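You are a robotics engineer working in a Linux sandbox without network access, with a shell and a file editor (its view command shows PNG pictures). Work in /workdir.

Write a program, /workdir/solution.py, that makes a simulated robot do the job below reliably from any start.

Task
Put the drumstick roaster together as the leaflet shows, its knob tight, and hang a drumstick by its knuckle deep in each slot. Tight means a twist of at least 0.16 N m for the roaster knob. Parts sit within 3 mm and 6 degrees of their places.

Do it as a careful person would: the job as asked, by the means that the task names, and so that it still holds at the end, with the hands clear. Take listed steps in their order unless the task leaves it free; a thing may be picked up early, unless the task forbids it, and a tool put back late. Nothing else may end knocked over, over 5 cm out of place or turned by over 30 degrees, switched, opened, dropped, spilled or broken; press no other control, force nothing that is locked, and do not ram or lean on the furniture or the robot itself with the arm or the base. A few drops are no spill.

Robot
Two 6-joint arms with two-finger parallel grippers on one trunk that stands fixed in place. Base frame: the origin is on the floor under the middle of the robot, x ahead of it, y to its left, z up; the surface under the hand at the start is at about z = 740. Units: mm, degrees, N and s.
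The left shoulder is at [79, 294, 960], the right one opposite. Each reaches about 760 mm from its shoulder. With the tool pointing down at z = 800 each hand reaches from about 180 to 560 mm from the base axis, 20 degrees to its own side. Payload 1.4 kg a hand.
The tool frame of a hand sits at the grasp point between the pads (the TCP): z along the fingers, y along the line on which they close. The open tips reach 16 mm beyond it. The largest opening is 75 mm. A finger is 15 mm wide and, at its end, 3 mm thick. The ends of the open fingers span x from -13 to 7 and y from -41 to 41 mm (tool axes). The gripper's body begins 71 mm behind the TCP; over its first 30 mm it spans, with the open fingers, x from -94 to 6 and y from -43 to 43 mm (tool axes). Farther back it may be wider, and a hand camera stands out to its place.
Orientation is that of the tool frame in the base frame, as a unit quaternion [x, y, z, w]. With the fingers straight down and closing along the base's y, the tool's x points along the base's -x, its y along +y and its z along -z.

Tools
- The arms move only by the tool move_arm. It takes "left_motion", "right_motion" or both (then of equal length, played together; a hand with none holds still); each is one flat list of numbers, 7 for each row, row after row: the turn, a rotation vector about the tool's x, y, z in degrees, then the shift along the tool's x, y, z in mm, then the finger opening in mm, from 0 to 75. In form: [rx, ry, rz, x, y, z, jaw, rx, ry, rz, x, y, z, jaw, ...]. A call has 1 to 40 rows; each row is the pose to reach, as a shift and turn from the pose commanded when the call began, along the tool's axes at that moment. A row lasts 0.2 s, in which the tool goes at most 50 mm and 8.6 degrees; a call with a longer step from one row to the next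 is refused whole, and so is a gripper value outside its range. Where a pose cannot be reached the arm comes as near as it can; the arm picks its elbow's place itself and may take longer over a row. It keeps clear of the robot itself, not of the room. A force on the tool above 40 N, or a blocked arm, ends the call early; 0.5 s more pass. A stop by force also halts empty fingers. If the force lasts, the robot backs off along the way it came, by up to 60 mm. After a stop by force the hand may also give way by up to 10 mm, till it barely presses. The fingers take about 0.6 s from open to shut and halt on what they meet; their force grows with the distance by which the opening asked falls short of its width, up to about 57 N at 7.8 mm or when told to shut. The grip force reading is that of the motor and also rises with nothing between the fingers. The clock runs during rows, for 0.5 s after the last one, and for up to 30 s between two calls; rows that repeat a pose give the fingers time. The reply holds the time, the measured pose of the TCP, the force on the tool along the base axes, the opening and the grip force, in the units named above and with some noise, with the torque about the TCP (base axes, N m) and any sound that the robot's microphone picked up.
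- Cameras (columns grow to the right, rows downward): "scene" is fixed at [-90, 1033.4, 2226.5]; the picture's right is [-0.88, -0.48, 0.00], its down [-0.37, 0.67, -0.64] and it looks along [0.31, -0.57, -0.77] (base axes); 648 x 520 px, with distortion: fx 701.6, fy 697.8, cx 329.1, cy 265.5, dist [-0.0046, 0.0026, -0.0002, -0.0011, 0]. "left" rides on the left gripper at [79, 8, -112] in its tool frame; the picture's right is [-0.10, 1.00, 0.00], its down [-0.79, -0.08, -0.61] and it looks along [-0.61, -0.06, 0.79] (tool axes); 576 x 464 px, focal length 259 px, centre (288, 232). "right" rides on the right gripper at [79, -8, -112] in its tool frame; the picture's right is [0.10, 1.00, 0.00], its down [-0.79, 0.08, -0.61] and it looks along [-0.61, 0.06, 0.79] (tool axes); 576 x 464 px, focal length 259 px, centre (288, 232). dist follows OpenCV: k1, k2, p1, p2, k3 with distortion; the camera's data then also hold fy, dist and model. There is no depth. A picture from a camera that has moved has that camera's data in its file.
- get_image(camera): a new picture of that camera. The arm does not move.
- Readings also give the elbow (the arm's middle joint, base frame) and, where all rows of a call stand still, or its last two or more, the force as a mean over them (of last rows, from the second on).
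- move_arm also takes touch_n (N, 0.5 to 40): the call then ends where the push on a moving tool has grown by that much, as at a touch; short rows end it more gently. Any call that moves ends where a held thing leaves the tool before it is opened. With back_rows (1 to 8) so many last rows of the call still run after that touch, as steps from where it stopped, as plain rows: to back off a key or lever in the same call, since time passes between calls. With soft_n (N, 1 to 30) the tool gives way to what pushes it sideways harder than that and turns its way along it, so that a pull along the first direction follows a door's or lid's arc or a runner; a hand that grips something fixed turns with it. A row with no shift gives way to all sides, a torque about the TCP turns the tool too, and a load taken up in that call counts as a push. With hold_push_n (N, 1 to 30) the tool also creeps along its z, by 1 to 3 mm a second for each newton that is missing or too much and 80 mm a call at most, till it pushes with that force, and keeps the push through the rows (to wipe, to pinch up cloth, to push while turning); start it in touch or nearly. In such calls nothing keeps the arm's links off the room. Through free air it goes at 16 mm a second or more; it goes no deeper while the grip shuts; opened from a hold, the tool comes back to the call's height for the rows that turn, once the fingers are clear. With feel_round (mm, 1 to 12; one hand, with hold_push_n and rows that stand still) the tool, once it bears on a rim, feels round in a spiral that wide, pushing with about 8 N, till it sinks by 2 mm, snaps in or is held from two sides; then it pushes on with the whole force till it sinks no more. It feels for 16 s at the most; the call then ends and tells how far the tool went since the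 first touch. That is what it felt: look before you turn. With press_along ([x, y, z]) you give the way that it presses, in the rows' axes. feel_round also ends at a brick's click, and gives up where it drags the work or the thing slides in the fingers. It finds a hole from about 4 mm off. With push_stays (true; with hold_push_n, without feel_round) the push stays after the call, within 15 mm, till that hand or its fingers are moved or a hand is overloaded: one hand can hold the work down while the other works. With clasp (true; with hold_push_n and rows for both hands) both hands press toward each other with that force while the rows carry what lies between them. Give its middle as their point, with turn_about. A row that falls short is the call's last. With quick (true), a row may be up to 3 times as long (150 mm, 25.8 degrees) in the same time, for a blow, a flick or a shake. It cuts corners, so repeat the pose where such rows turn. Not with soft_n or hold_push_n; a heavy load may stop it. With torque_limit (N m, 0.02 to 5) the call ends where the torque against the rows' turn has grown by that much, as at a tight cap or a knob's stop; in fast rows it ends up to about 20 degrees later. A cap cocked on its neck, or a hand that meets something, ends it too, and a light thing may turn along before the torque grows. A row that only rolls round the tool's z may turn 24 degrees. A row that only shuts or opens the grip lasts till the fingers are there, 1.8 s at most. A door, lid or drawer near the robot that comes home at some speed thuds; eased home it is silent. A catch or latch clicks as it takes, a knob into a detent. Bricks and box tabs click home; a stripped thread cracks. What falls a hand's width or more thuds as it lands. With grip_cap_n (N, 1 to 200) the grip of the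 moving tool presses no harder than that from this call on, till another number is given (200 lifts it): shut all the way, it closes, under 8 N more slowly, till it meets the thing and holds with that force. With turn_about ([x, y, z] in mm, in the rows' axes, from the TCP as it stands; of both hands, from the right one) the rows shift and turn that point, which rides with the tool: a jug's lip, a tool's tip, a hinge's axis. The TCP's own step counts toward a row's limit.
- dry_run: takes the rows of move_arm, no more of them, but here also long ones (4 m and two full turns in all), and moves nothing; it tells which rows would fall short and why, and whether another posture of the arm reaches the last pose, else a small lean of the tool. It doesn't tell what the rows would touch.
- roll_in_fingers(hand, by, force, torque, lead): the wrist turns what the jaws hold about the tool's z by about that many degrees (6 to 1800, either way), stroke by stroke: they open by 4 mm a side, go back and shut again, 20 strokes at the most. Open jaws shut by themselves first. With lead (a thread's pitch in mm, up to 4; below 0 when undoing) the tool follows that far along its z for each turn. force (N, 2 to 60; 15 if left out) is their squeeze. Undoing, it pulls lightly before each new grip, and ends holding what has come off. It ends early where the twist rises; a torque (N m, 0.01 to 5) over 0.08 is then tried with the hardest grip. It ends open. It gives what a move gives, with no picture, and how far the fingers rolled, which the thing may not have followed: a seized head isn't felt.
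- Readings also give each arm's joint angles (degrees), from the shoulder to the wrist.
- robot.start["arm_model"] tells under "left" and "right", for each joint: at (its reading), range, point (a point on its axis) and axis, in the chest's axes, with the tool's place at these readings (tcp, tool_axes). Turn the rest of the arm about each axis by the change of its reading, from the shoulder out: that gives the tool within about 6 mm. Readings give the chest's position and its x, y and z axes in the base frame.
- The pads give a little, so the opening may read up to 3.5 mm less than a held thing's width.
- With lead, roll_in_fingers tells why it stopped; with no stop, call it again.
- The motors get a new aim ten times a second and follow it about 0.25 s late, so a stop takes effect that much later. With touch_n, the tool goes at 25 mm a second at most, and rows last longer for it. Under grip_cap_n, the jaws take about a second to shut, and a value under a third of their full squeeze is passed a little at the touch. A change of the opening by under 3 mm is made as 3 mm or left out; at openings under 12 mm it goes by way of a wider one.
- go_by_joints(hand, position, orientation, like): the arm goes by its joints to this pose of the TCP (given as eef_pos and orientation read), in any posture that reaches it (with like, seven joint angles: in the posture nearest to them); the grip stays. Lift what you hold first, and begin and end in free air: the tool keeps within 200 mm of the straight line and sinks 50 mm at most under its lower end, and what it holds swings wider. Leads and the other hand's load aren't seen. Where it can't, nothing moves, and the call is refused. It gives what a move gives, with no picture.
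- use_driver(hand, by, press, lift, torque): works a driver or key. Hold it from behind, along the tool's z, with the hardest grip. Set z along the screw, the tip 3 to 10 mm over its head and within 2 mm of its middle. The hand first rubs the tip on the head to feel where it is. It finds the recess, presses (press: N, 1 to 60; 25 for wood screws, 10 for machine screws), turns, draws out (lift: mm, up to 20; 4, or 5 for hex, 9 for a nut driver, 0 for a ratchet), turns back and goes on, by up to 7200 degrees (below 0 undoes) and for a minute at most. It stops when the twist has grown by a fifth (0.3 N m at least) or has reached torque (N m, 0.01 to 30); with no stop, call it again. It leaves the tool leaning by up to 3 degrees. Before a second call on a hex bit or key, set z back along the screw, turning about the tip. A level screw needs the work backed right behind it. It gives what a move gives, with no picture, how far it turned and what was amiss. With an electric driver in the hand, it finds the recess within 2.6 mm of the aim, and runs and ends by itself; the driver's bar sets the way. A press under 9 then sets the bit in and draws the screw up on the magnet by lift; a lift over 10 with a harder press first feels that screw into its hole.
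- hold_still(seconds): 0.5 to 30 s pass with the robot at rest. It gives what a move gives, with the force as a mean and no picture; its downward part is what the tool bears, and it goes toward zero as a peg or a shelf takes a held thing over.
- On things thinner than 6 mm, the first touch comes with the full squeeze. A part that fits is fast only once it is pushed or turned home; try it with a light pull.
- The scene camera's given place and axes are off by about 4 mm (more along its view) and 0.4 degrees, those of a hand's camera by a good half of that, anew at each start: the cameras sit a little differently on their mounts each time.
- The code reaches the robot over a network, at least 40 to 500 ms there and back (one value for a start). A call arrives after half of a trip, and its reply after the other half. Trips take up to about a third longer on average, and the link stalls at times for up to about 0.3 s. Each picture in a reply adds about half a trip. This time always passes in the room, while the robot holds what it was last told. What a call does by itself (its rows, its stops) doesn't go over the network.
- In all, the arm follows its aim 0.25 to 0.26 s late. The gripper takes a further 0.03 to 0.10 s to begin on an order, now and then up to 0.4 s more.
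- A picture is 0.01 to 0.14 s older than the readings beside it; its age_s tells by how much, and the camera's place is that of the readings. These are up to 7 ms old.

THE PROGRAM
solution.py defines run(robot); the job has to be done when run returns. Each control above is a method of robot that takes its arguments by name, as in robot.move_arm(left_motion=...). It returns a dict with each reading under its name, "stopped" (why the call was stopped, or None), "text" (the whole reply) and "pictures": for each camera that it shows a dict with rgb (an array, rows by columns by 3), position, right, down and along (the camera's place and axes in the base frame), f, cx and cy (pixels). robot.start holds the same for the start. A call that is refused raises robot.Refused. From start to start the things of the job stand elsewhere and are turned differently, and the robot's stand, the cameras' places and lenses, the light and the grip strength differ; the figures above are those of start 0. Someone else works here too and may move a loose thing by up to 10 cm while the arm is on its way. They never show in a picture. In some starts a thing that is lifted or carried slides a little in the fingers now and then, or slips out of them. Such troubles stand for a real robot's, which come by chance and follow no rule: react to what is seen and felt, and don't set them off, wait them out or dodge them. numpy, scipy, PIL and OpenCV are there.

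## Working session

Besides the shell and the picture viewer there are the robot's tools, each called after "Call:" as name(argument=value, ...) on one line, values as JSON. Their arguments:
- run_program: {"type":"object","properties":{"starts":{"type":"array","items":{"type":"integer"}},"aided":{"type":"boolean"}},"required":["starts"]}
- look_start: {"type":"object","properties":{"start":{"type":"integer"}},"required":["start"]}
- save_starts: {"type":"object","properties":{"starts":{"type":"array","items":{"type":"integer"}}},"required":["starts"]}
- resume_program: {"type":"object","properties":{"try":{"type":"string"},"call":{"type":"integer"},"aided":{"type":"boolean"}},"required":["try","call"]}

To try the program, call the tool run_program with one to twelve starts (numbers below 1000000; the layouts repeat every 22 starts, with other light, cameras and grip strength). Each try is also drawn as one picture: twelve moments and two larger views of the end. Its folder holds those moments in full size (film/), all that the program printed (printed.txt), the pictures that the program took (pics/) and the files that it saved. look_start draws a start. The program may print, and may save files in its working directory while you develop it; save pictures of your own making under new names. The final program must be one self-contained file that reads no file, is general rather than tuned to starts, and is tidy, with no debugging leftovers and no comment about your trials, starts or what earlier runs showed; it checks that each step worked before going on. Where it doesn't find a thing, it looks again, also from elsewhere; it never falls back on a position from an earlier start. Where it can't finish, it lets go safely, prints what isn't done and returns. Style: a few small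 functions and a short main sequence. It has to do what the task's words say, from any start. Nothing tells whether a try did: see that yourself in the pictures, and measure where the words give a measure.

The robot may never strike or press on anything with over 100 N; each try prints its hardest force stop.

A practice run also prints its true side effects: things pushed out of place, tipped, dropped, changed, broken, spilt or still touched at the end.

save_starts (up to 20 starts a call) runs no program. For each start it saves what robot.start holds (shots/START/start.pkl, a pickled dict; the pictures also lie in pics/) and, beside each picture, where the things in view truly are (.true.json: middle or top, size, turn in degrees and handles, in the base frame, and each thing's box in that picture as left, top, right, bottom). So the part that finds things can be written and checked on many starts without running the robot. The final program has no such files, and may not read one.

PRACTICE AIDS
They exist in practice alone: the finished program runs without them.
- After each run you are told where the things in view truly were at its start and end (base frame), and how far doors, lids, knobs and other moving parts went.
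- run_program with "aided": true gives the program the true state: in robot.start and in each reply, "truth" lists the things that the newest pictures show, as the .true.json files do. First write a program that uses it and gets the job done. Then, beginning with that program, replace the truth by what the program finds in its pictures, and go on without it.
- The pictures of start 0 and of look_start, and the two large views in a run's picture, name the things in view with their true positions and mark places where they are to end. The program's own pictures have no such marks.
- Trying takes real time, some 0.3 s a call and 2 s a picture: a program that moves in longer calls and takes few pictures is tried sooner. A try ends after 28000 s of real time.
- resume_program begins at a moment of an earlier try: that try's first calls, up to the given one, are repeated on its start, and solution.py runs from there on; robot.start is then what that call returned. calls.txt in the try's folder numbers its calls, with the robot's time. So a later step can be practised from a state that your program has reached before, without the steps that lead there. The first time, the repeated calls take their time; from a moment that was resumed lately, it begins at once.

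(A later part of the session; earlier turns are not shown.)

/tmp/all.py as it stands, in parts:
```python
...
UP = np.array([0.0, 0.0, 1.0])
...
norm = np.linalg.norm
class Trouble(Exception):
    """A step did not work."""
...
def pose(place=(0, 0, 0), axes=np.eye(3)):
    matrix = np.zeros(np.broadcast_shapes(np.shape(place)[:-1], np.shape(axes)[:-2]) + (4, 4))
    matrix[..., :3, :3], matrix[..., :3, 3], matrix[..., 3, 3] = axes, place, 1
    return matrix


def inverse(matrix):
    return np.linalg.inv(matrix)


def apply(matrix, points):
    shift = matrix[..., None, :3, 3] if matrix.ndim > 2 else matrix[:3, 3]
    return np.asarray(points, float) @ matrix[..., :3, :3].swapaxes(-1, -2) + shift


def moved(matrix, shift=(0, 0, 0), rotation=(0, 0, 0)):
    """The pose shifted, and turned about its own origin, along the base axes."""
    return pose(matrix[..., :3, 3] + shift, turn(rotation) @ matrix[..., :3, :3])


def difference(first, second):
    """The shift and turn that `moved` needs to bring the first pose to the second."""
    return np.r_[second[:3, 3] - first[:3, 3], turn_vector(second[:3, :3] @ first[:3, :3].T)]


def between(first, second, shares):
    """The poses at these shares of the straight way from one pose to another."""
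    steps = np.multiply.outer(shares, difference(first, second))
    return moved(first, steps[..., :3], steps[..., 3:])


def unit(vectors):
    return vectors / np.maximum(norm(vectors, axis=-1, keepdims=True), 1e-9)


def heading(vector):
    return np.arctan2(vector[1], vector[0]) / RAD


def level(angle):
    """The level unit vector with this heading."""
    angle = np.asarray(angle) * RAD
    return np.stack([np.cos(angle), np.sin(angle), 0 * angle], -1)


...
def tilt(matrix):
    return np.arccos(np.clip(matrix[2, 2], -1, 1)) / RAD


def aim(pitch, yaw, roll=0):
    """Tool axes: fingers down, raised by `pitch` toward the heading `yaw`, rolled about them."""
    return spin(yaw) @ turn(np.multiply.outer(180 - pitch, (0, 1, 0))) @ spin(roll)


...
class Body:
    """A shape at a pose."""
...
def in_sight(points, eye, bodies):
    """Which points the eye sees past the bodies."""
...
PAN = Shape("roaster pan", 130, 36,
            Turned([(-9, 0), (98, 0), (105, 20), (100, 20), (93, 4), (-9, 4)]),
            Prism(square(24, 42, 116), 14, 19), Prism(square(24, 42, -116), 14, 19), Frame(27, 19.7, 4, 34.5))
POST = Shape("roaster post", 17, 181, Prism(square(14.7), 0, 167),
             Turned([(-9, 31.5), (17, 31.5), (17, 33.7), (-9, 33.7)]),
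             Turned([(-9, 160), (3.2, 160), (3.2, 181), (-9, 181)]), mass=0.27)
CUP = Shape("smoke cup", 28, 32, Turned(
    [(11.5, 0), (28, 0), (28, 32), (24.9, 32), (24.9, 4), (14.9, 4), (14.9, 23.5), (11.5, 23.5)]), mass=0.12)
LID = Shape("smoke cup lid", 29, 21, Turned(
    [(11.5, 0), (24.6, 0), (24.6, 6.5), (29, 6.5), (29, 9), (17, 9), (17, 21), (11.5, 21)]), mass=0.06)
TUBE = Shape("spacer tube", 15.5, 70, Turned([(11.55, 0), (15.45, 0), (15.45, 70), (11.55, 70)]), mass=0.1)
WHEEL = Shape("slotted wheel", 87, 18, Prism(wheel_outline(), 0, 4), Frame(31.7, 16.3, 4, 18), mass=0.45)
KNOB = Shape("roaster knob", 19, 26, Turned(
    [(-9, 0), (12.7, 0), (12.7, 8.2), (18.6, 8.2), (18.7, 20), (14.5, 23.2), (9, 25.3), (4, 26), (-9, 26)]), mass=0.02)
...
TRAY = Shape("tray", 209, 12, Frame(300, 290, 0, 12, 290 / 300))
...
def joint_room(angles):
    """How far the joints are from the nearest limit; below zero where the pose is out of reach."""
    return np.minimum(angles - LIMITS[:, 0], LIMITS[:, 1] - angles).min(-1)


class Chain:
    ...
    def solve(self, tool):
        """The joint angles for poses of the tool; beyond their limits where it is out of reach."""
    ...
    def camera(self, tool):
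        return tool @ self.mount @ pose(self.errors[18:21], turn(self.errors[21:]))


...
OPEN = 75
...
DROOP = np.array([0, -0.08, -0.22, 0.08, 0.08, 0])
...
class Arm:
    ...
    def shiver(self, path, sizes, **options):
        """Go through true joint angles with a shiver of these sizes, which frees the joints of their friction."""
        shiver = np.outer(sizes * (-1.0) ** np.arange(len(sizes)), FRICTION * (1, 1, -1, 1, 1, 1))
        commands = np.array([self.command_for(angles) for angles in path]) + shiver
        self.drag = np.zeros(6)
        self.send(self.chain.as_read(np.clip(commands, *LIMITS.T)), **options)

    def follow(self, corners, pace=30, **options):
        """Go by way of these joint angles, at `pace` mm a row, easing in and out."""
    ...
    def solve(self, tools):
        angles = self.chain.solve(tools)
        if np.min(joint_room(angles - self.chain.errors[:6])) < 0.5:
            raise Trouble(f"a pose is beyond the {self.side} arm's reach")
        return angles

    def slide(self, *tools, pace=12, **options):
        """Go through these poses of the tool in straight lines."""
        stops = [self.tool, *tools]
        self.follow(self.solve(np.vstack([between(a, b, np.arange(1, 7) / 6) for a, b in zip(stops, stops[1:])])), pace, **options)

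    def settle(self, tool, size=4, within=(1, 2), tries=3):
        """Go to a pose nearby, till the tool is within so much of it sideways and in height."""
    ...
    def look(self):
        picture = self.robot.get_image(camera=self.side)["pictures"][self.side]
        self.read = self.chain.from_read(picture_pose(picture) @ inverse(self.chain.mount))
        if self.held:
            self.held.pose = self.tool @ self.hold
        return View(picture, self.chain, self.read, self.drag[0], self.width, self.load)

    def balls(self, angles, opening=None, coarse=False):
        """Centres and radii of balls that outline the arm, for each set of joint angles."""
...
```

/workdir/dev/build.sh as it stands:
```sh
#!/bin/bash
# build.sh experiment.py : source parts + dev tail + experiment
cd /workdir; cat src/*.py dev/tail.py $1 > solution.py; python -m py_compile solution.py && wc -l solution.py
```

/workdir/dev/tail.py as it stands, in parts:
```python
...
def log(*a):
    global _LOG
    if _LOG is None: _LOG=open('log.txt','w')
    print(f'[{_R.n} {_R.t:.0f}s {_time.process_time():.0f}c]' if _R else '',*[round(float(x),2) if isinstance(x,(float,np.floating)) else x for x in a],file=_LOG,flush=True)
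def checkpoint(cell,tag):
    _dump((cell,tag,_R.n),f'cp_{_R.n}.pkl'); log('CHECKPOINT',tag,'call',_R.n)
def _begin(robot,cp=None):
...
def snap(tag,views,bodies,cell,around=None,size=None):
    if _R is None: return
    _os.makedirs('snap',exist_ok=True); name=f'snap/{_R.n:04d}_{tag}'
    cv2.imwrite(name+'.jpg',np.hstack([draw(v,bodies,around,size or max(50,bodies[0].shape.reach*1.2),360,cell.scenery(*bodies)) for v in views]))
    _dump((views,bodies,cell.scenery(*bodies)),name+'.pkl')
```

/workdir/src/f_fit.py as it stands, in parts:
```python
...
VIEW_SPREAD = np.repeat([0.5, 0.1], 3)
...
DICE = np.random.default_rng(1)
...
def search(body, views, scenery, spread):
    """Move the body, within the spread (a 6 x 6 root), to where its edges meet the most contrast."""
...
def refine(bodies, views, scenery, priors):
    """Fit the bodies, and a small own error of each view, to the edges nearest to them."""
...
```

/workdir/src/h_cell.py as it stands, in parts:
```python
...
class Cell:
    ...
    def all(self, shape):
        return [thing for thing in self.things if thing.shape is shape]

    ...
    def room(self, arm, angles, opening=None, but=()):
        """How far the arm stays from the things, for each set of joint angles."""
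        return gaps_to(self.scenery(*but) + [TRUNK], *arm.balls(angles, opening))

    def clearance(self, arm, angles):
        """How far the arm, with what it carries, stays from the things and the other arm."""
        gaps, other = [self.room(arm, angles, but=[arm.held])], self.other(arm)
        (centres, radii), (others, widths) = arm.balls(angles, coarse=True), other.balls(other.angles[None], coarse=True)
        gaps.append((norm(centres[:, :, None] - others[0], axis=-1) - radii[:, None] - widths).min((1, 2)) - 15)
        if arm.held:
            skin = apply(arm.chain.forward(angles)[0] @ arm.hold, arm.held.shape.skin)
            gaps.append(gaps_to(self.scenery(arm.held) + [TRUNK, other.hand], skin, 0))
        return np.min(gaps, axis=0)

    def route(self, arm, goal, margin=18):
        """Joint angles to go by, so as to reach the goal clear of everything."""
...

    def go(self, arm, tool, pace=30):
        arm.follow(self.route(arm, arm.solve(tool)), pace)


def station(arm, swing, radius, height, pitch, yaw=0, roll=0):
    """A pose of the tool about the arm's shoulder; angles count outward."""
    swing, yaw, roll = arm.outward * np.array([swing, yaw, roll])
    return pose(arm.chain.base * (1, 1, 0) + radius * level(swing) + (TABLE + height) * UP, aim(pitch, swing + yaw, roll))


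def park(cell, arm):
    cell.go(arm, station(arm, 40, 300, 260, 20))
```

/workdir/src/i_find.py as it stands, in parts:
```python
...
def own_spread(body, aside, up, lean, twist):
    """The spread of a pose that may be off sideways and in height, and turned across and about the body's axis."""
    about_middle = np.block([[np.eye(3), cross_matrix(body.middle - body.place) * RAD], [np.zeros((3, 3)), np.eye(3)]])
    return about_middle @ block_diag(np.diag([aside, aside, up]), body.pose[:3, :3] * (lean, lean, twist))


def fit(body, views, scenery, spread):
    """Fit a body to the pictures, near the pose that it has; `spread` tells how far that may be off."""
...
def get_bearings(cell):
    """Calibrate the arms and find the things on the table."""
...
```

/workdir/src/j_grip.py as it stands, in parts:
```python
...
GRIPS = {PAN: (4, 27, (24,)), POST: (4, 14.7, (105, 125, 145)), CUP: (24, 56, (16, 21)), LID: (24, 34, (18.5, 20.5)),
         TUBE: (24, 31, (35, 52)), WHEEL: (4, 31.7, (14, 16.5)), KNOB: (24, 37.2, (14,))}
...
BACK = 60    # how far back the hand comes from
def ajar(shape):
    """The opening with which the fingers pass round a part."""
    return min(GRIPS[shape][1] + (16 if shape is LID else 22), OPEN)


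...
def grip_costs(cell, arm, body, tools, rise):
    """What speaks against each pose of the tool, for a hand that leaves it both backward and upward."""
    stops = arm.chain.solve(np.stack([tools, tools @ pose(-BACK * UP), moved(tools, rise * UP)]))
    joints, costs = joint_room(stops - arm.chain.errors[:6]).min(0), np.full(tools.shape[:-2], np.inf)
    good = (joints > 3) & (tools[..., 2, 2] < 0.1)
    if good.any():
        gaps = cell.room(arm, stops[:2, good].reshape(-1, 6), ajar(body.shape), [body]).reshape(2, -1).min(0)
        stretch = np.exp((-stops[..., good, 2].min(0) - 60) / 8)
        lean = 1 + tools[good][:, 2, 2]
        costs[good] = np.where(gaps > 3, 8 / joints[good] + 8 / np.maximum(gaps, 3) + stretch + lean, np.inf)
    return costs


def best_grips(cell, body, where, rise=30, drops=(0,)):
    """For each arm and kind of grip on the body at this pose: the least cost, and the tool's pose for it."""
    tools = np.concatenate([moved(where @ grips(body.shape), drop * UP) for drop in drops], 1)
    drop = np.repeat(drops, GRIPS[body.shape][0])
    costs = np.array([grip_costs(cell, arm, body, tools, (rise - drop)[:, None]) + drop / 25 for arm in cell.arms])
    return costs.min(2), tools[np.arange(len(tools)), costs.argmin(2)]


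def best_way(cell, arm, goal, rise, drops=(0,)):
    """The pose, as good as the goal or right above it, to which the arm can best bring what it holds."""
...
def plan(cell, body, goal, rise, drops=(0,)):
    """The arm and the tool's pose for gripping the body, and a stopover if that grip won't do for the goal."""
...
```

View /workdir/viz/m1.png

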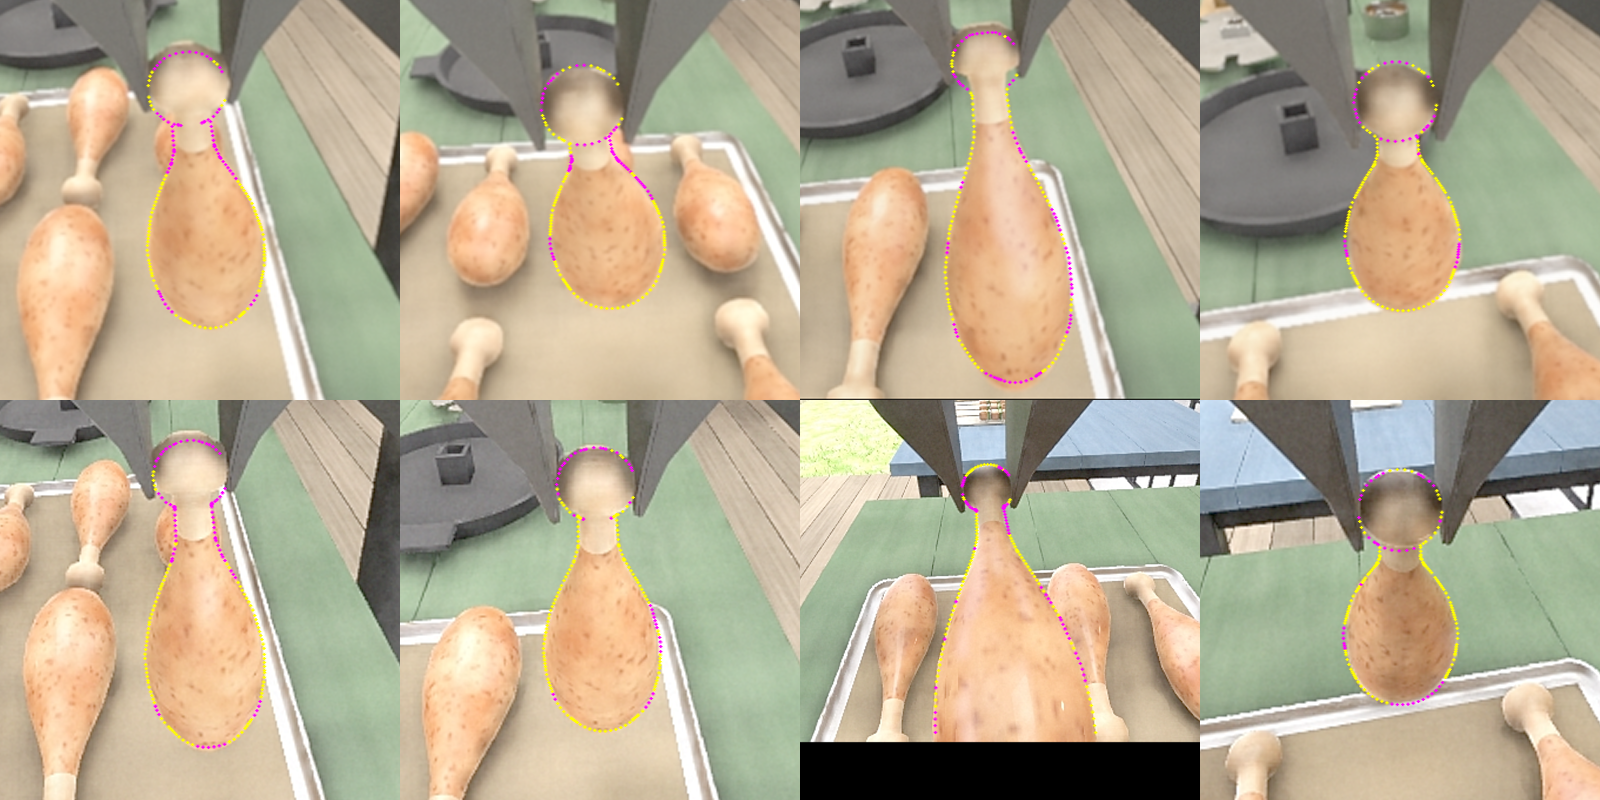

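```bash
cd /workdir && python - <<'EOF'
def sub(f,a,b):
    s=open(f).read(); assert a in s,(f,a); open(f,'w').write(s.replace(a,b,1))
h='src/h_cell.py'
sub(h,'''    def clearance(self, arm, angles):
        """How far the arm, with what it carries, stays from the things and the other arm."""
        gaps, other = [self.room(arm, angles, but=[arm.held])], self.other(arm)
        (centres, radii), (others, widths) = arm.balls(angles, coarse=True), other.balls(other.angles[None], coarse=True)
        gaps.append((norm(centres[:, :, None] - others[0], axis=-1) - radii[:, None] - widths).min((1, 2)) - 15)
''','''    def apart(self, arm, angles, others=()):
        """How far the arm stays from the other one, as that stands and at these joint angles of its own."""
        other = self.other(arm)
        (centres, radii), (balls, widths) = arm.balls(angles, coarse=True), other.balls(np.array([other.angles, *others]), coarse=True)
        return np.min([(norm(centres[:, :, None] - b, axis=-1) - radii[:, None] - widths).min((1, 2)) for b in balls], axis=0) - 15

    def clearance(self, arm, angles):
        """How far the arm, with what it carries, stays from the things and the other arm."""
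        gaps, other = [self.room(arm, angles, but=[arm.held]), self.apart(arm, angles)], self.other(arm)
''')
sub(h,'''    def go(self, arm, tool, pace=30):
        arm.follow(self.route(arm, arm.solve(tool)), pace)
''','''    def go(self, arm, tool, pace=30):
        """Bring the tool to a pose; the other arm makes way if need be."""
        goal, other = arm.solve(tool), self.other(arm)
        if self.apart(arm, np.linspace(arm.angles, goal, 10)[1:]).min() < 15:
            other.follow(self.route(other, other.solve(parked(other))))
        arm.follow(self.route(arm, goal), pace)
''')
sub(h,'''def park(cell, arm):
    cell.go(arm, station(arm, 40, 300, 260, 20))
''','''def parked(arm):
    return station(arm, 40, 300, 260, 20)
''')
s=open('src/i_find.py').read().replace("park(cell, arm)","cell.go(arm, parked(arm))"); open('src/i_find.py','w').write(s)
j='src/j_grip.py'
sub(j,"""        lean = 1 + tools[good][:, 2, 2]
""","""        lean = 1 + tools[good][:, 2, 2] + 0.5 * (stops[0, good, 5] / 90) ** 2
""")
s=open(j).read().replace("drop / 25","drop / 40"); open(j,'w').write(s)
EOF
cat > src/k_handle.py <<'EOF'
# ---------------------------------------------------------------- looking closely, picking up, putting down

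def viewpoint(cell, arm, point, across=(0, 0, 0), others=(), count=1500):
    """A pose of the tool from which the camera sees the point from nearby, and across the direction given."""
    axes = aim(DICE.uniform(0, 80, count), heading(point - arm.chain.base) + DICE.uniform(-80, 80, count), DICE.uniform(-25, 25, count))
    rays = unit(np.c_[DICE.uniform(-0.3, 0.3, count), DICE.uniform(-0.55, -0.15, count), np.ones(count)])
    seen = apply(arm.chain.mount, rays * DICE.uniform(190, 380, (count, 1)))
    tools = np.vstack([[arm.tool], pose(point - (axes @ seen[..., None])[..., 0], axes)])
    angles, cameras = arm.chain.solve(tools), tools @ arm.chain.mount
    rays, sight = unit(apply(inverse(cameras), point[None])[:, 0]), cameras[:, :3, 3] - point
    costs = norm(sight, axis=1) / 150 + 3 / np.maximum(joint_room(angles), 0.01) + abs(unit(sight)[:, 2] - 0.45)
    costs += 2 * abs(unit(sight[:, :2]) @ unit(np.array(across[:2]))) + 10 * (rays @ unit(np.array([0, -0.35, 1])) < 0.93)
    costs[0] -= 0.6
    order = np.argsort(costs)[:300]
    order = order[(costs[order] < 10) & (cell.apart(arm, angles[order], others) > 25)]
    for index in order[cell.clearance(arm, angles[order]) > 25] if len(order) else ():
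        if in_sight(point[None] + 25 * unit(sight[index]), point + sight[index], cell.things + [cell.other(arm).hand])[0]:
            return tools[index]
    raise Trouble(f"the {arm.side} camera can't get a view")


def watch(cell, arm, point, *args):
    tool = viewpoint(cell, arm, point, *args)
    if norm(difference(arm.tool, tool)) > 1:
        cell.go(arm, tool)


def check(body, least=0.42):
    if body.support < least:
        raise Trouble(f"the {body.shape.name} isn't where it should be")


def feel_hold(cell, arm):
    """Find out from the hand's camera how the held thing sits in the fingers; it may have slid down."""
    view, body, closing = arm.look(), arm.held, arm.tool[:3, 1]
    view.spread, fits = VIEW_SPREAD / 20, []
    for slid in (0, 6, 12, 19, 26, 33, 40, 47):
        if not fits or max(guess.support for guess in fits) < 0.57:
            guess = Body(body.shape, moved(body.pose, slid * (closing * closing[2] - UP)))
            fits.append(fit(guess, [view], cell.scenery(body), (2, 2.5, 3 if slid else 2, 2)))
    best = max(fits, key=lambda guess: guess.support)
    log('hold', body.shape.name, [round(float(f.support), 2) for f in fits], difference(body.pose, best.pose), arm.width); snap('hold', [view], [best], cell)
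    check(best)
    body.pose, arm.hold = best.pose, inverse(arm.tool) @ best.pose


def take_hold(cell, arm, body, tool, force):
    """Look at the body again and grip it."""
    grip, views = inverse(body.pose) @ tool, []
    arm.grip(OPEN)
    watch(cell, arm, body.middle)
    views.append(arm.look())
    cell.go(arm, tool @ pose(-BACK * UP))
    views.append(arm.look())
    was = body.pose
    views[0].spread, views[1].spread = 2 * VIEW_SPREAD, VIEW_SPREAD / 20
    fit(body, views, cell.scenery(body), (3, 1.5, 0.5 if tilt(body.pose) < 3 else 2, 2))
    log('pick', body.shape.name, body.support, difference(was, body.pose)); snap('pick', views, [body], cell)
    check(body)
    tool = body.pose @ grip
    arm.grip(ajar(body.shape))
    arm.settle(tool @ pose(-30 * UP), within=(2, 3))
    arm.settle(tool, size=2.4, within=(2, 2), tries=2)
    log('at grip', difference(tool, arm.tool))
    arm.grip(0, force)
    log('gripped', arm.width, difference(tool, arm.tool))
    if abs(arm.width + 1 - GRIPS[body.shape][1]) > 3.5:
        raise Trouble(f"the fingers didn't close well on the {body.shape.name}")
    arm.held, arm.hold = body, inverse(arm.tool) @ moved(body.pose, tool[:3, 1] * ((arm.tool[:3, 3] - tool[:3, 3]) @ tool[:3, 1]))


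def pick(cell, arm, body, tool):
    """Grip the body and lift it a little."""
    take_hold(cell, arm, body, tool, 200)
    arm.load, lifted = body.shape.mass, moved(arm.tool, 40 * UP)
    arm.slide(lifted, pace=8)
    log('lifted', difference(lifted, arm.tool))
    feel_hold(cell, arm)


def release(arm):
    """Let the held thing's weight off the arm, open the hand and draw it back."""
    here, arm.load, arm.droop = arm.angles, 0, DROOP
    arm.shiver([here] * 4, np.array([2, 2, 1.5, 0]))
    arm.grip(ajar(arm.held.shape))
    arm.held = None
    arm.slide(arm.tool @ pose(-BACK * UP))


EOF
cat > src/l_build.py <<'EOF'
# ---------------------------------------------------------------- putting the roaster together

# For each part: the part that it goes in or on, and its height in that one's frame when it
# is over it, when it enters, and when it is home.
SEATS = {POST: (PAN, 36, 35, 4), CUP: (POST, 181, 167, 33.7), LID: (POST, 181, 167, 59.2),
         TUBE: (POST, 181, 167, 80.2), WHEEL: (POST, 181, 167, 150.2), KNOB: (POST, 181, 181, 168.2)}
DROPS = (0, 10, 20, 30, 40, 50)


def look_with_both(cell, arm, bodies, spreads):
    """Fit these bodies to a picture from each hand; the other arm's camera is the fixed one."""
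    views, other = [arm.look(), cell.other(arm).look()], cell.other(arm)
    scenery, priors = cell.scenery(*bodies) + [arm.hand, other.hand], [(b.pose, s) for b, s in zip(bodies, spreads)]
    views[0].spread, views[1].spread = 3 * VIEW_SPREAD, VIEW_SPREAD / 10
    for body, spread in zip(bodies, spreads):
        search(body, views, scenery + bodies, spread)
    refine(bodies, views, scenery, priors)
    log('both', [(b.shape.name[-5:], round(float(b.support), 2), b.shown) for b in bodies], *[difference(p[0], b.pose) for p, b in zip(priors, bodies)], 'view', difference(views[0].pose, views[0].fitted)[:3])
    snap('both', views, bodies, cell, None, 80); tell(*bodies)
    if arm.held:
        arm.hold = inverse(arm.tool) @ arm.held.pose


def base_spread(base):
    return np.diag([1.5, 1.5, 1, 0.5, 0.5, 2] if base.shape is POST else [1.5, 1.5, 1, 0.2, 0.2, 1])


def work_down(arm, start, end, radius):
    """Lower the tool with a shiver, circling ever wider, so that what it holds finds its way."""
    count = int(norm(difference(start, end)[:3]) / 1.2) + 1
    shares = np.linspace(0, 1, count)
    tools = moved(between(start, end, shares), level(40 * np.arange(count)) * radius * shares[:, None])
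    arm.shiver(arm.solve(np.vstack([tools, [end] * 3])), np.r_[np.full(count, 2.2), 1.7, 1.2, 0])


def fit_part(cell, shape):
    """Bring a part to its seat."""
    below, over, enters, home = SEATS[shape]
    part, base = cell.all(shape)[0], cell.all(below)[0]
    goal, rise, drops = base.pose @ pose(home * UP), over + 20 - home, DROPS if shape in (CUP, LID, TUBE) else (0,)
    arm, tool, stopover = plan(cell, part, goal, rise, drops)
    log('PLAN', shape.name, arm.side, plan.cost, 'pitch', np.degrees(np.arccos(-tool[2, 2])) * np.sign(-tool[2, 0]), stopover)
    pick(cell, arm, part, tool)
    seat = inverse(base.pose) @ best_way(cell, arm, goal, rise, drops)
    log('drop', seat[2, 3] - home)

    def tool_at(height):
        return base.pose @ pose(height * UP, seat[:3, :3]) @ inverse(arm.hold)

    mouth, hover, low = apply(base.pose, enters * UP), tool_at(over + 20), tool_at(seat[2, 3])
    cell.go(arm, moved(hover, unit((arm.chain.base - mouth) * (1, 1, 0)) * (shape.radius + 15)))
    stops = arm.solve(np.array([hover, low, low @ pose(-BACK * UP)]))
    watch(cell, cell.other(arm), mouth, arm.chain.camera(hover)[:3, 3] - mouth, stops)
    feel_hold(cell, arm)
    look_with_both(cell, arm, [part, base], [own_spread(part, 1.5, 1.5, 1, 1), base_spread(base)])
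    check(part), check(base)
    arm.settle(tool_at(over + 14), within=(2, 3))
    for attempt in range(5):
        look_with_both(cell, arm, [part, base], [own_spread(part, 1, 1, 1, 1), base_spread(base) / 2])
        check(part)
        arm.settle(tool_at(enters + 8))
        log('hover', difference(tool_at(enters + 8), arm.tool), 'droop', arm.droop)
        work_down(arm, tool_at(enters + 8), tool_at(enters - 14), 2 + attempt)
        log('entered', difference(tool_at(enters - 14), arm.tool))
        if difference(tool_at(enters - 14), arm.tool)[2] < 7:
            break
        arm.settle(tool_at(over + 14), within=(2, 3))
    else:
        raise Trouble(f"the {shape.name} won't go on")
    arm.slide(tool_at(seat[2, 3] - 2), pace=8)
    log('down', difference(tool_at(seat[2, 3]), arm.tool))
    release(arm)
    part.pose = base.pose @ pose(home * UP, seat[:3, :3])
    look_with_both(cell, arm, [part, base], [own_spread(part, 1, 4, 1.5, 2), base_spread(base)])
    log('SEAT', difference(base.pose @ pose(home * UP, seat[:3, :3]), part.pose))
    checkpoint(cell, 'done ' + shape.name)


EOF
cat >> dev/tail.py <<'EOF'
def tell(*bodies):
    if _R is None or not _R.truth: return
    out=[]
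    for b in bodies:
        c=[t for t in _R.truth if t['name'].endswith(b.shape.name) or (b.shape is TRAY and t['name']=='sheet pan')]
        if c:
            t=min(c,key=lambda t:norm(b.middle-t['centre'])); out.append(f"{b.shape.name[-5:]} {t['centre']} err {b.middle-t['centre']} tilt {t['tilt']}/{tilt(b.pose):.1f} yaw {t['yaw']:.0f}/{heading(b.pose[:,0]):.0f}")
    log('      true:',' | '.join(out))
EOF
cat > dev/x1.py <<'EOF'
def run(robot):
    cell=_begin(robot); get_bearings(cell); checkpoint(cell,'survey')
    try:
        for sh in (POST,CUP,LID,TUBE,WHEEL): fit_part(cell,sh)
    except Trouble as e: log('TROUBLE',e)
EOF
dev/build.sh dev/x1.py
```

```text
1569 solution.py
```

Call:
run_program(starts=[7,1,4], aided=true)

```text
start 7: the program ran to its end; ended at 437 s after 198 calls; force stops 0; side effects: none; picture: runs/021_start7/film.png
truly, at the start (base frame, mm): roaster pan middle [470.0, -80.0, 758.0], turned -90.0 degrees; roaster post middle [284.0, -375.0, 830.0], turned 107.0 degrees; smoke cup middle [299.0, -292.0, 756.0], turned 109.0 degrees; smoke cup lid middle [323.0, -556.0, 750.0], turned 93.0 degrees; spacer tube middle [293.0, -466.0, 775.0], turned 71.0 degrees; slotted wheel middle [469.0, -315.0, 761.0], turned 95.0 degrees; chicken drumstick middle [340.0, 328.0, 762.0], turned 159.0 degrees; chicken drumstick middle [407.0, 329.0, 762.0], turned -18.0 degrees; chicken drumstick middle [474.0, 330.0, 762.0], turned 155.0 degrees; chicken drumstick middle [541.0, 331.0, 762.0], turned -19.0 degrees; chicken drumstick middle [342.0, 186.0, 762.0], turned 160.0 degrees; chicken drumstick middle [409.0, 187.0, 762.0], turned -25.0 degrees; chicken drumstick middle [476.0, 188.0, 762.0], turned 163.0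 degrees; chicken drumstick middle [543.0, 189.0, 762.0], turned -23.0 degrees; roaster knob middle [430.0, -561.0, 753.0], turned -76.0 degrees; sheet pan middle [442.0, 259.0, 746.0], turned -89.0 degrees
truly, at the end (base frame, mm): roaster pan middle [470.0, -80.0, 758.0], turned -90.0 degrees; roaster post middle [470.0, -80.0, 838.0], turned 90.0 degrees; smoke cup middle [471.0, -78.0, 796.0], turned 92.0 degrees; smoke cup lid middle [470.0, -79.0, 816.0], turned 164.0 degrees; spacer tube middle [471.0, -80.0, 862.0], turned 169.0 degrees; slotted wheel middle [471.0, -79.0, 906.0], turned 90.0 degrees; chicken drumstick middle [340.0, 328.0, 762.0], turned 159.0 degrees; chicken drumstick middle [407.0, 329.0, 762.0], turned -18.0 degrees; chicken drumstick middle [474.0, 330.0, 762.0], turned 155.0 degrees; chicken drumstick middle [541.0, 331.0, 762.0], turned -19.0 degrees; chicken drumstick middle [342.0, 186.0, 762.0], turned 160.0 degrees; chicken drumstick middle [409.0, 187.0, 762.0], turned -25.0 degrees; chicken drumstick middle [476.0, 188.0, 762.0], turned 163.0 degrees; chicken drumstick middle [543.0, 189.0, 762.0], turned -23.0 degrees; roaster knob middle [430.0, -561.0, 753.0], turned -76.0 degrees; sheet pan middle [442.0, 259.0, 746.0], turned -89.0 degrees

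start 1: the program ran to its end; ended at 421 s after 193 calls; force stops 0; side effects: none; picture: runs/021_start1/film.png
truly, at the start (base frame, mm): roaster pan middle [433.0, -153.0, 758.0], turned 6.0 degrees; roaster post middle [588.0, -519.0, 830.0], turned -172.0 degrees; smoke cup middle [324.0, -366.0, 756.0], turned -59.0 degrees; smoke cup lid middle [486.0, -663.0, 750.0], turned -174.0 degrees; spacer tube middle [373.0, -446.0, 775.0], turned 125.0 degrees; slotted wheel middle [500.0, -380.0, 761.0], turned -90.0 degrees; chicken drumstick middle [330.0, 224.0, 762.0], turned 155.0 degrees; chicken drumstick middle [397.0, 221.0, 762.0], turned -22.0 degrees; chicken drumstick middle [464.0, 218.0, 762.0], turned 151.0 degrees; chicken drumstick middle [531.0, 214.0, 762.0], turned -22.0 degrees; chicken drumstick middle [323.0, 83.0, 762.0], turned 156.0 degrees; chicken drumstick middle [390.0, 79.0, 762.0], turned -28.0 degrees; chicken drumstick middle [457.0, 76.0, 762.0], turned 159.0 degrees; chicken drumstick middle [523.0, 72.0, 762.0], turned -26.0 degrees; roaster knob middle [282.0, -501.0, 753.0], turned 153.0 degrees; sheet pan middle [427.0, 148.0, 746.0], turned -93.0 degrees
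truly, at the end (base frame, mm): roaster pan middle [433.0, -153.0, 758.0], turned 6.0 degrees; roaster post middle [433.0, -153.0, 838.0], turned -174.0 degrees; smoke cup middle [434.0, -153.0, 796.0], turned 169.0 degrees; smoke cup lid middle [434.0, -153.0, 816.0], turned -112.0 degrees; spacer tube middle [432.0, -152.0, 862.0], turned 149.0 degrees; slotted wheel middle [434.0, -154.0, 906.0], turned -85.0 degrees; chicken drumstick middle [330.0, 224.0, 762.0], turned 155.0 degrees; chicken drumstick middle [397.0, 221.0, 762.0], turned -22.0 degrees; chicken drumstick middle [464.0, 218.0, 762.0], turned 151.0 degrees; chicken drumstick middle [531.0, 214.0, 762.0], turned -22.0 degrees; chicken drumstick middle [323.0, 83.0, 762.0], turned 156.0 degrees; chicken drumstick middle [390.0, 79.0, 762.0], turned -28.0 degrees; chicken drumstick middle [457.0, 76.0, 762.0], turned 159.0 degrees; chicken drumstick middle [523.0, 72.0, 762.0], turned -26.0 degrees; roaster knob middle [282.0, -501.0, 753.0], turned 153.0 degrees; sheet pan middle [427.0, 148.0, 746.0], turned -93.0 degrees

start 4: the program ran to its end; ended at 396 s after 200 calls; force stops 0; side effects: none; picture: runs/021_start4/film.png
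truly, at the start (base frame, mm): roaster pan middle [499.0, -90.0, 758.0], turned -94.0 degrees; roaster post middle [524.0, -552.0, 830.0], turned 103.0 degrees; smoke cup middle [441.0, -575.0, 756.0], turned -67.0 degrees; smoke cup lid middle [333.0, -214.0, 750.0], turned 98.0 degrees; spacer tube middle [427.0, -297.0, 775.0], turned -76.0 degrees; slotted wheel middle [550.0, -330.0, 761.0], turned -90.0 degrees; chicken drumstick middle [445.0, 319.0, 762.0], turned 168.0 degrees; chicken drumstick middle [511.0, 330.0, 762.0], turned -9.0 degrees; chicken drumstick middle [577.0, 341.0, 762.0], turned 164.0 degrees; chicken drumstick middle [643.0, 352.0, 762.0], turned -10.0 degrees; chicken drumstick middle [468.0, 179.0, 762.0], turned 169.0 degrees; chicken drumstick middle [534.0, 190.0, 762.0], turned -16.0 degrees; chicken drumstick middle [600.0, 201.0, 762.0], turned 171.0 degrees; chicken drumstick middle [667.0, 212.0, 762.0], turned -14.0 degrees; roaster knob middle [424.0, -479.0, 753.0], turned 179.0 degrees; post holder middle [570.0, -470.0, 759.0], turned -90.0 degrees
truly, at the end (base frame, mm): roaster pan middle [499.0, -90.0, 758.0], turned -94.0 degrees; roaster post middle [499.0, -90.0, 838.0], turned 88.0 degrees; smoke cup middle [499.0, -89.0, 796.0], turned -18.0 degrees; smoke cup lid middle [500.0, -89.0, 816.0], turned 93.0 degrees; spacer tube middle [500.0, -90.0, 862.0], turned -23.0 degrees; slotted wheel middle [500.0, -90.0, 906.0], turned -94.0 degrees; chicken drumstick middle [445.0, 319.0, 762.0], turned 168.0 degrees; chicken drumstick middle [511.0, 330.0, 762.0], turned -9.0 degrees; chicken drumstick middle [577.0, 341.0, 762.0], turned 164.0 degrees; chicken drumstick middle [643.0, 352.0, 762.0], turned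 -10.0 degrees; chicken drumstick middle [468.0, 179.0, 762.0], turned 169.0 degrees; chicken drumstick middle [534.0, 190.0, 762.0], turned -16.0 degrees; chicken drumstick middle [600.0, 201.0, 762.0], turned 171.0 degrees; chicken drumstick middle [667.0, 212.0, 762.0], turned -14.0 degrees; wheel rest middle [550.0, -330.0, 746.0], turned -90.0 degrees; sheet pan middle [556.0, 266.0, 746.0], turned -81.0 degrees
```

```bash
cd /workdir; cat runs/021_start7/log.txt | grep -v -E "CHECK|at grip|drop" | sed 's/np.float64//g; s/  */ /g; s/\[ /[/g' | cut -c1-190 | head -62; for s in 1 4; do grep -E "PLAN|entered|SEAT|lifted|down|STOP" runs/021_start$s/log.txt | sed 's/  */ /g' | cut -c1-100; done
```

```text
[36 72s 88c] PLAN roaster post right 1.17 pitch 14.72 None
[41 112s 89c] pick roaster post 0.63 [-0.09 0.4 0.97 0.21 0.28 -0.86]
[47 124s 89c] gripped 15.4 [1.32 0.48 1.01 0.01 -0.14 0.07]
[48 127s 89c] lifted [1.97 -0.55 1.27 -0.06 -0.26 0.09]
[49 127s 89c] hold roaster post [0.72] [-0.45 -0.73 0.42 -0.02 -0.4 -0.23] 15.4
[52 137s 89c] hold roaster post [0.66] [0.11 0.57 -0.04 0.15 -0.21 0.38] 15.4
[54 137s 90c] both [(' post', 0.66, 489), ('r pan', 0.74, 1213)] [0.62 1.97 -0.16 0.26 -0.01 0.21] [0.26 1.64 -1.32 0.19 -0.14 -0.43] view [-0.03 1.16 -0.47]
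[54 137s 90c] true: post [445.0, -92.0, 896.0] err [-8.02 -16.52 -3.87] tilt 1/0.9 yaw 91/-1 | r pan [470.0, -80.0, 758.0] err [-8.61 -16.63 -0.81] tilt 0/0.4 yaw -90/87
[58 144s 90c] both [(' post', 0.71, 510), ('r pan', 0.73, 1235)] [0.05 -0.44 0.11 -0.41 0.15 0.02] [0.02 0.15 -0.03 0.06 -0.01 0.02] view [0.51 1.08 -0.37]
[58 144s 90c] true: post [471.0, -80.0, 886.0] err [-7.98 -16.27 -3.68] tilt 0/0.4 yaw 90/-3 | r pan [470.0, -80.0, 758.0] err [-8.59 -16.5 -0.84] tilt 0/0.4 yaw -90/87
[62 156s 90c] hover [0.19 -0.53 1.12 0.02 -0.02 -0.11] droop [-0.1 -0.06 -0.01 0.28 0.13 0.02]
[63 161s 90c] entered [0.68 -0.59 1.01 0.03 -0.03 -0.23]
[64 163s 90c] down [-0. -0.83 1.67 0.32 -0.16 0.02]
[69 168s 91c] both [(' post', 0.7, 453), ('r pan', 0.74, 1139)] [0.67 0.12 0.51 0.08 -0.24 -0.08] [0.3 0.49 -0.03 0.05 -0.01 0.19] view [0.38 1.26 -1.15]
[69 168s 91c] true: post [470.0, -80.0, 839.0] err [-7.8 -16.68 -4.83] tilt 0/0.3 yaw 90/-3 | r pan [470.0, -80.0, 758.0] err [-8.29 -16.03 -0.87] tilt 0/0.4 yaw -90/88
[69 168s 91c] SEAT [0.37 -0.36 0.54 0.03 -0.23 -0.27]
[69 168s 93c] PLAN smoke cup right 3.45 pitch -29.69 None
[74 181s 93c] pick smoke cup 0.65 [-2.22 0.2 0.71 -0.13 0.13 -0. ]
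[81 196s 93c] gripped 53.5 [0.17 0.31 0.45 0.08 -0.16 0.22]
[82 199s 93c] lifted [-0.47 0.11 -0.74 0.15 -0.01 0.27]
[83 199s 93c] hold smoke cup [0.65] [-0.32 0.45 -0.57 -0.32 0.84 0. ] 53.5
[86 206s 94c] hold smoke cup [0.62] [-0.12 -0.02 0.61 -0.28 -0.06 -0. ] 53.5
[88 206s 94c] both [('e cup', 0.6, 513), (' post', 0.66, 200)] [-0.01 0.47 0.08 0.09 -0.11 0. ] [-0.78 0.92 -0.68 -0.16 0.16 0.85] view [-0.12 0.26 0.08]
[88 206s 94c] true: e cup [432.0, -99.0, 965.0] err [-7.67 -16.84 -1.93] tilt 2/1.0 yaw 91/-18 | post [470.0, -80.0, 839.0] err [-8.31 -15.51 -5.51] tilt 0/0.3 yaw 90/-2
[92 213s 95c] both [('e cup', 0.6, 575), (' post', 0.59, 293)] [0.15 -0.74 -0.68 0.21 -0.04 -0. ] [0.07 0.41 0.11 -0.22 0.12 0.08] view [-0.23 -0.24 -0.63]
[92 213s 95c] true: e cup [468.0, -77.0, 956.0] err [-6.13 -18.77 -2.96] tilt 1/0.5 yaw 92/-17 | post [470.0, -80.0, 839.0] err [-8.05 -14.76 -5.4 ] tilt 0/0.4 yaw 90/-2
[96 224s 95c] hover [-1.16 0.21 -1.59 0.05 0.49 -0.16] droop [-0.1 -0.17 0.2 -0.08 -0.08 -0.1 ]
[97 230s 95c] entered [-1.41 -1.52 -2.58 -0.3 0.46 -0.15]
[98 234s 95c] down [-1.67 -1.07 -0.23 -0.13 -0.05 0.09]
[103 239s 95c] both [('e cup', 0.65, 377), (' post', 0.7, 300)] [0.29 0.05 -1.02 -0.88 -0.09 -0.01] [-0.02 -1.78 0.97 -0.16 -0.18 -0.01] view [0.76 1.53 -1.59]
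[103 239s 95c] true: e cup [471.0, -78.0, 796.0] err [-9.08 -16.58 -4.22] tilt 0/1.1 yaw 92/-17 | post [470.0, -79.0, 838.0] err [-8.35 -17.28 -3.43] tilt 0/0.4 yaw 90/-2
[103 239s 95c] SEAT [0.41 1.73 -1.99 -0.72 0.09 -0.01]
[103 239s 96c] PLAN smoke cup lid right 2.97 pitch 22.73 None
[108 252s 97c] pick smoke cup lid 0.73 [-0.26 1.22 0.25 -0.12 0.08 -0. ]
[115 266s 97c] gripped 31.8 [0.73 -0.96 1.19 -0.38 -0.12 0.05]
[116 269s 97c] lifted [0.15 1.19 -2.27 0.17 0.09 0.02]
[117 269s 97c] hold smoke cup lid [0.66] [0.31 -0.14 0.8 -0.04 0.05 -0. ] 31.8
[121 282s 98c] hold smoke cup lid [0.66] [-0.18 0.08 0.17 -0.41 0.33 0.03] 31.8
[123 282s 98c] both [('p lid', 0.65, 358), (' post', 0.68, 116)] [-0.05 -0.03 0.73 0.01 -0. -0. ] [0.69 -0.68 1.21 0.19 0.27 -0.75] view [-0.03 -0.02 0.59]
[123 282s 98c] true: p lid [314.0, -478.0, 981.0] err [-22.08 -14.83 1.86] tilt 3/2.7 yaw 100/5 | post [470.0, -79.0, 838.0] err [-7.22 -18.27 -2.22] tilt 0/0.5 yaw 90/-3
[127 296s 98c] both [('p lid', 0.64, 417), (' post', 0.62, 268)] [-0.08 0.44 -0.12 0.08 0.05 -0. ] [0.26 -0.1 -0.16 0.07 0.01 0.01] view [-0.24 0.07 0.67]
[127 296s 98c] true: p lid [470.0, -80.0, 952.0] err [-6.64 -17.45 -2.09] tilt 1/0.7 yaw 167/72 | post [470.0, -79.0, 838.0] err [-6.94 -18.49 -2.38] tilt 0/0.5 yaw 90/-3
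[130 304s 98c] hover [0.1 -0.61 1.16 0.02 -0.09 -0.04] droop [-0.07 -0.15 0.01 -0.04 0.19 -0.09]
[131 310s 98c] entered [-0.08 0.11 0.1 -0.04 0.01 0.19]
[132 312s 98c] down [0.12 -0.41 0.39 0.21 -0.09 0.11]
[137 318s 99c] both [('p lid', 0.68, 305), (' post', 0.68, 250)] [0.53 0.53 0.78 -0.13 -0.93 -0.01] [0.19 0.1 -0.07 0.22 0.13 -1.85] view [1.37 0.36 0.13]
[137 318s 99c] true: p lid [470.0, -79.0, 816.0] err [-6.77 -17.96 -0.4 ] tilt 0/0.4 yaw 164/72 | post [470.0, -80.0, 838.0] err [-6.54 -17.77 -2.45] tilt 0/0.7 yaw 90/-4
[137 318s 99c] SEAT [0.2 0.68 0.85 -0.37 -1.06 1.84]
[137 318s 100c] PLAN spacer tube right 1.61 pitch 22.68 None
[142 331s 100c] pick spacer tube 0.83 [-0.19 0.16 1.04 -0.11 0.2 -0. ]
[148 344s 100c] gripped 29.7 [1.43 -0.83 0.71 -0.06 -0.24 0.05]
[149 346s 100c] lifted [1.67 -0.24 -0.07 -0.02 -0.18 0.06]
[150 346s 101c] hold spacer tube [0.75] [-0.15 0.3 0.73 -0.27 0.26 -0. ] 29.7
[152 352s 101c] hold spacer tube [0.76] [-0.14 -0.05 0.05 -0.23 0.29 0. ] 29.7
[154 352s 101c] both [(' tube', 0.75, 224), (' post', 0.71, 169)] [-0.01 -0.77 -0.05 -0.18 -0.12 0. ] [0.31 0.26 0.67 0.09 -0.01 0.68] view [-0.1 -0.43 0.05]
[154 352s 101c] true: tube [445.0, -95.0, 985.0] err [-6.59 -17.41 -2.68] tilt 0/0.5 yaw 168/101 | post [470.0, -80.0, 838.0] err [-6.23 -17.65 -1.78] tilt 0/0.7 yaw 90/-4
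[158 359s 101c] both [(' tube', 0.76, 220), (' post', 0.67, 220)] [0.03 0.51 0.23 0.3 0.05 -0. ] [0.18 -0.15 0.04 -0.01 -0.03 0.21] view [0.05 -0.39 0.21]
[158 359s 102c] true: tube [470.0, -80.0, 979.0] err [-4.94 -18.5 -2.02] tilt 1/0.8 yaw 169/101 | post [470.0, -80.0, 838.0] err [-6.09 -17.78 -1.74] tilt 0/0.7 yaw 90/-4
[160 364s 102c] hover [-0.14 -0.15 1.43 -0.07 -0.22 -0.08] droop [0. -0.08 -0.22 0.08 0.08 0. ]
[161 370s 102c] entered [-0.38 0.22 -0.76 -0.04 0.15 -0.07]
[162 373s 102c] down [-0.06 -0.63 0.57 0.03 -0.21 -0.19]
[167 378s 102c] both [(' tube', 0.73, 206), (' post', 0.52, 112)] [0.81 -0.04 -0.71 -0.51 0.12 -0.02] [0.18 0.39 0.28 -0.1 0.1 0.25] view [0.73 0.44 -0.39]
[36 73s 69c] PLAN roaster post right 1.24 pitch 37.52 None
[49 127s 69c] lifted [ 2.11 -0.38 0.11 0.05 -0.27 0.06]
[63 159s 71c] entered [ 1.2 -0.67 0.82 0.29 -0.1 -0.21]
[64 161s 71c] down [ 0.37 0.04 1.64 0.36 -0.11 -0.2 ]
[69 166s 71c] SEAT [ 0.45 -0. 0.39 0.16 -0.2 -2.06]
[69 166s 73c] PLAN smoke cup right 3.36 pitch -29.98 None
[81 197s 74c] lifted [1.73 0.12 0.04 0.21 0.3 0.12]
[94 225s 76c] entered [ 1.6 0.11 2.24 0.22 -0.08 0.01]
[95 229s 76c] down [ 0.7 0.62 1.37 0.36 -0.3 0.07]
[100 235s 76c] SEAT [-0.75 1.2 -0.68 0.38 0.43 -0.69]
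[100 235s 78c] PLAN smoke cup lid right 2.94 pitch 37.93 None
[112 262s 78c] lifted [ 0.79 0.51 -3.45 0.33 0.19 0.08]
[126 292s 79c] entered [ 0.79 -0.33 0.68 0.14 -0.01 -0. ]
[127 296s 79c] down [ 0.48 0.14 -1.32 0.06 0.22 -0.03]
[132 301s 80c] SEAT [-0.01 0.89 0.71 -0.21 -0.33 0.46]
[132 301s 81c] PLAN spacer tube right 1.44 pitch 22.76 None
[144 329s 82c] lifted [ 0.96 0.33 -0.05 0.13 0.04 0.01]
[156 352s 83c] entered [ 0.81 0.72 2.12 0.36 -0.09 0.18]
[157 355s 83c] down [ 0.96 0.49 0.56 0.15 -0.35 0.12]
[162 360s 84c] SEAT [-0.84 0.34 1.13 -0.3 1.61 -0.01]
[162 360s 84c] PLAN slotted wheel right 1.53 pitch 21.75 None
[174 385s 85c] lifted [-1.04 0.45 -3.67 0.18 0.81 0.02]
[187 413s 88c] entered [0.08 0.49 0.32 0.19 0. 0.22]
[188 414s 88c] down [ 0.84 0.34 2.49 0.17 -0.11 0.21]
[193 420s 88c] SEAT [-2.42 -0.22 2.19 -0.09 -0.53 0.4 ]
[36 66s 66c] PLAN roaster post right 1.2 pitch 29.96 None
[48 117s 66c] lifted [ 1.98 0.06 1.65 -0.1 -0.32 0.12]
[64 151s 68c] entered [-0.14 0.58 -0.37 0.03 0.17 0.05]
[65 153s 68c] down [-0.2 -0.67 1.16 0.09 0.03 -0.04]
[70 158s 69c] SEAT [ 0.6 -0.45 0.31 0.29 -0.34 0.23]
[70 158s 70c] PLAN smoke cup right 3.73 pitch 45.3 None
[82 185s 71c] lifted [ 2.14 -0.55 0.76 -0.21 -0.11 0.02]
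[96 212s 73c] entered [-0.07 0.8 1.03 0.18 -0.35 -0.1 ]
[97 216s 73c] down [ 0.06 0.1 1.24 0.18 -0.62 -0.11]
[102 221s 73c] SEAT [-0.92 1.12 -0.55 0.49 0.34 -0.24]
[102 221s 74c] PLAN smoke cup lid right 3.16 pitch 22.77 None
[115 244s 75c] lifted [-0.52 -0.42 -0.46 -0.12 0.01 -0.02]
[128 267s 76c] entered [-0.04 0.16 0.36 0.17 0.12 0. ]
[129 270s 76c] down [ 0.5 -0.43 0.64 0.36 -0.21 -0.1 ]
[134 274s 76c] SEAT [ 0.8 1.02 0.27 -0.41 -0.83 0.67]
[134 274s 78c] PLAN spacer tube right 1.54 pitch 30.25 None
[146 300s 78c] lifted [ 0.58 0.45 -0.39 -0.01 0.06 -0.12]
[160 325s 80c] entered [ 0.14 0.13 -0.88 0.01 0.14 0.06]
[161 328s 80c] down [-0.13 0.02 -0.37 0.09 -0.11 -0.06]
[166 333s 80c] SEAT [ 0.98 0.48 1.03 -0.23 0.22 -0.51]
[166 333s 80c] PLAN slotted wheel right 1.68 pitch 29.82 None
[180 363s 81c] lifted [-0.78 0.25 -1.55 -0.13 0.28 -0.05]
[194 389s 83c] entered [ 0.67 -1. -1.18 -0.17 0.36 -0.1 ]
[195 390s 83c] down [ 0.8 -0.02 1.95 -0.02 -0.12 -0.06]
[200 395s 83c] SEAT [ 0.37 -0.23 1.28 -0.25 0.47 0.08]
```

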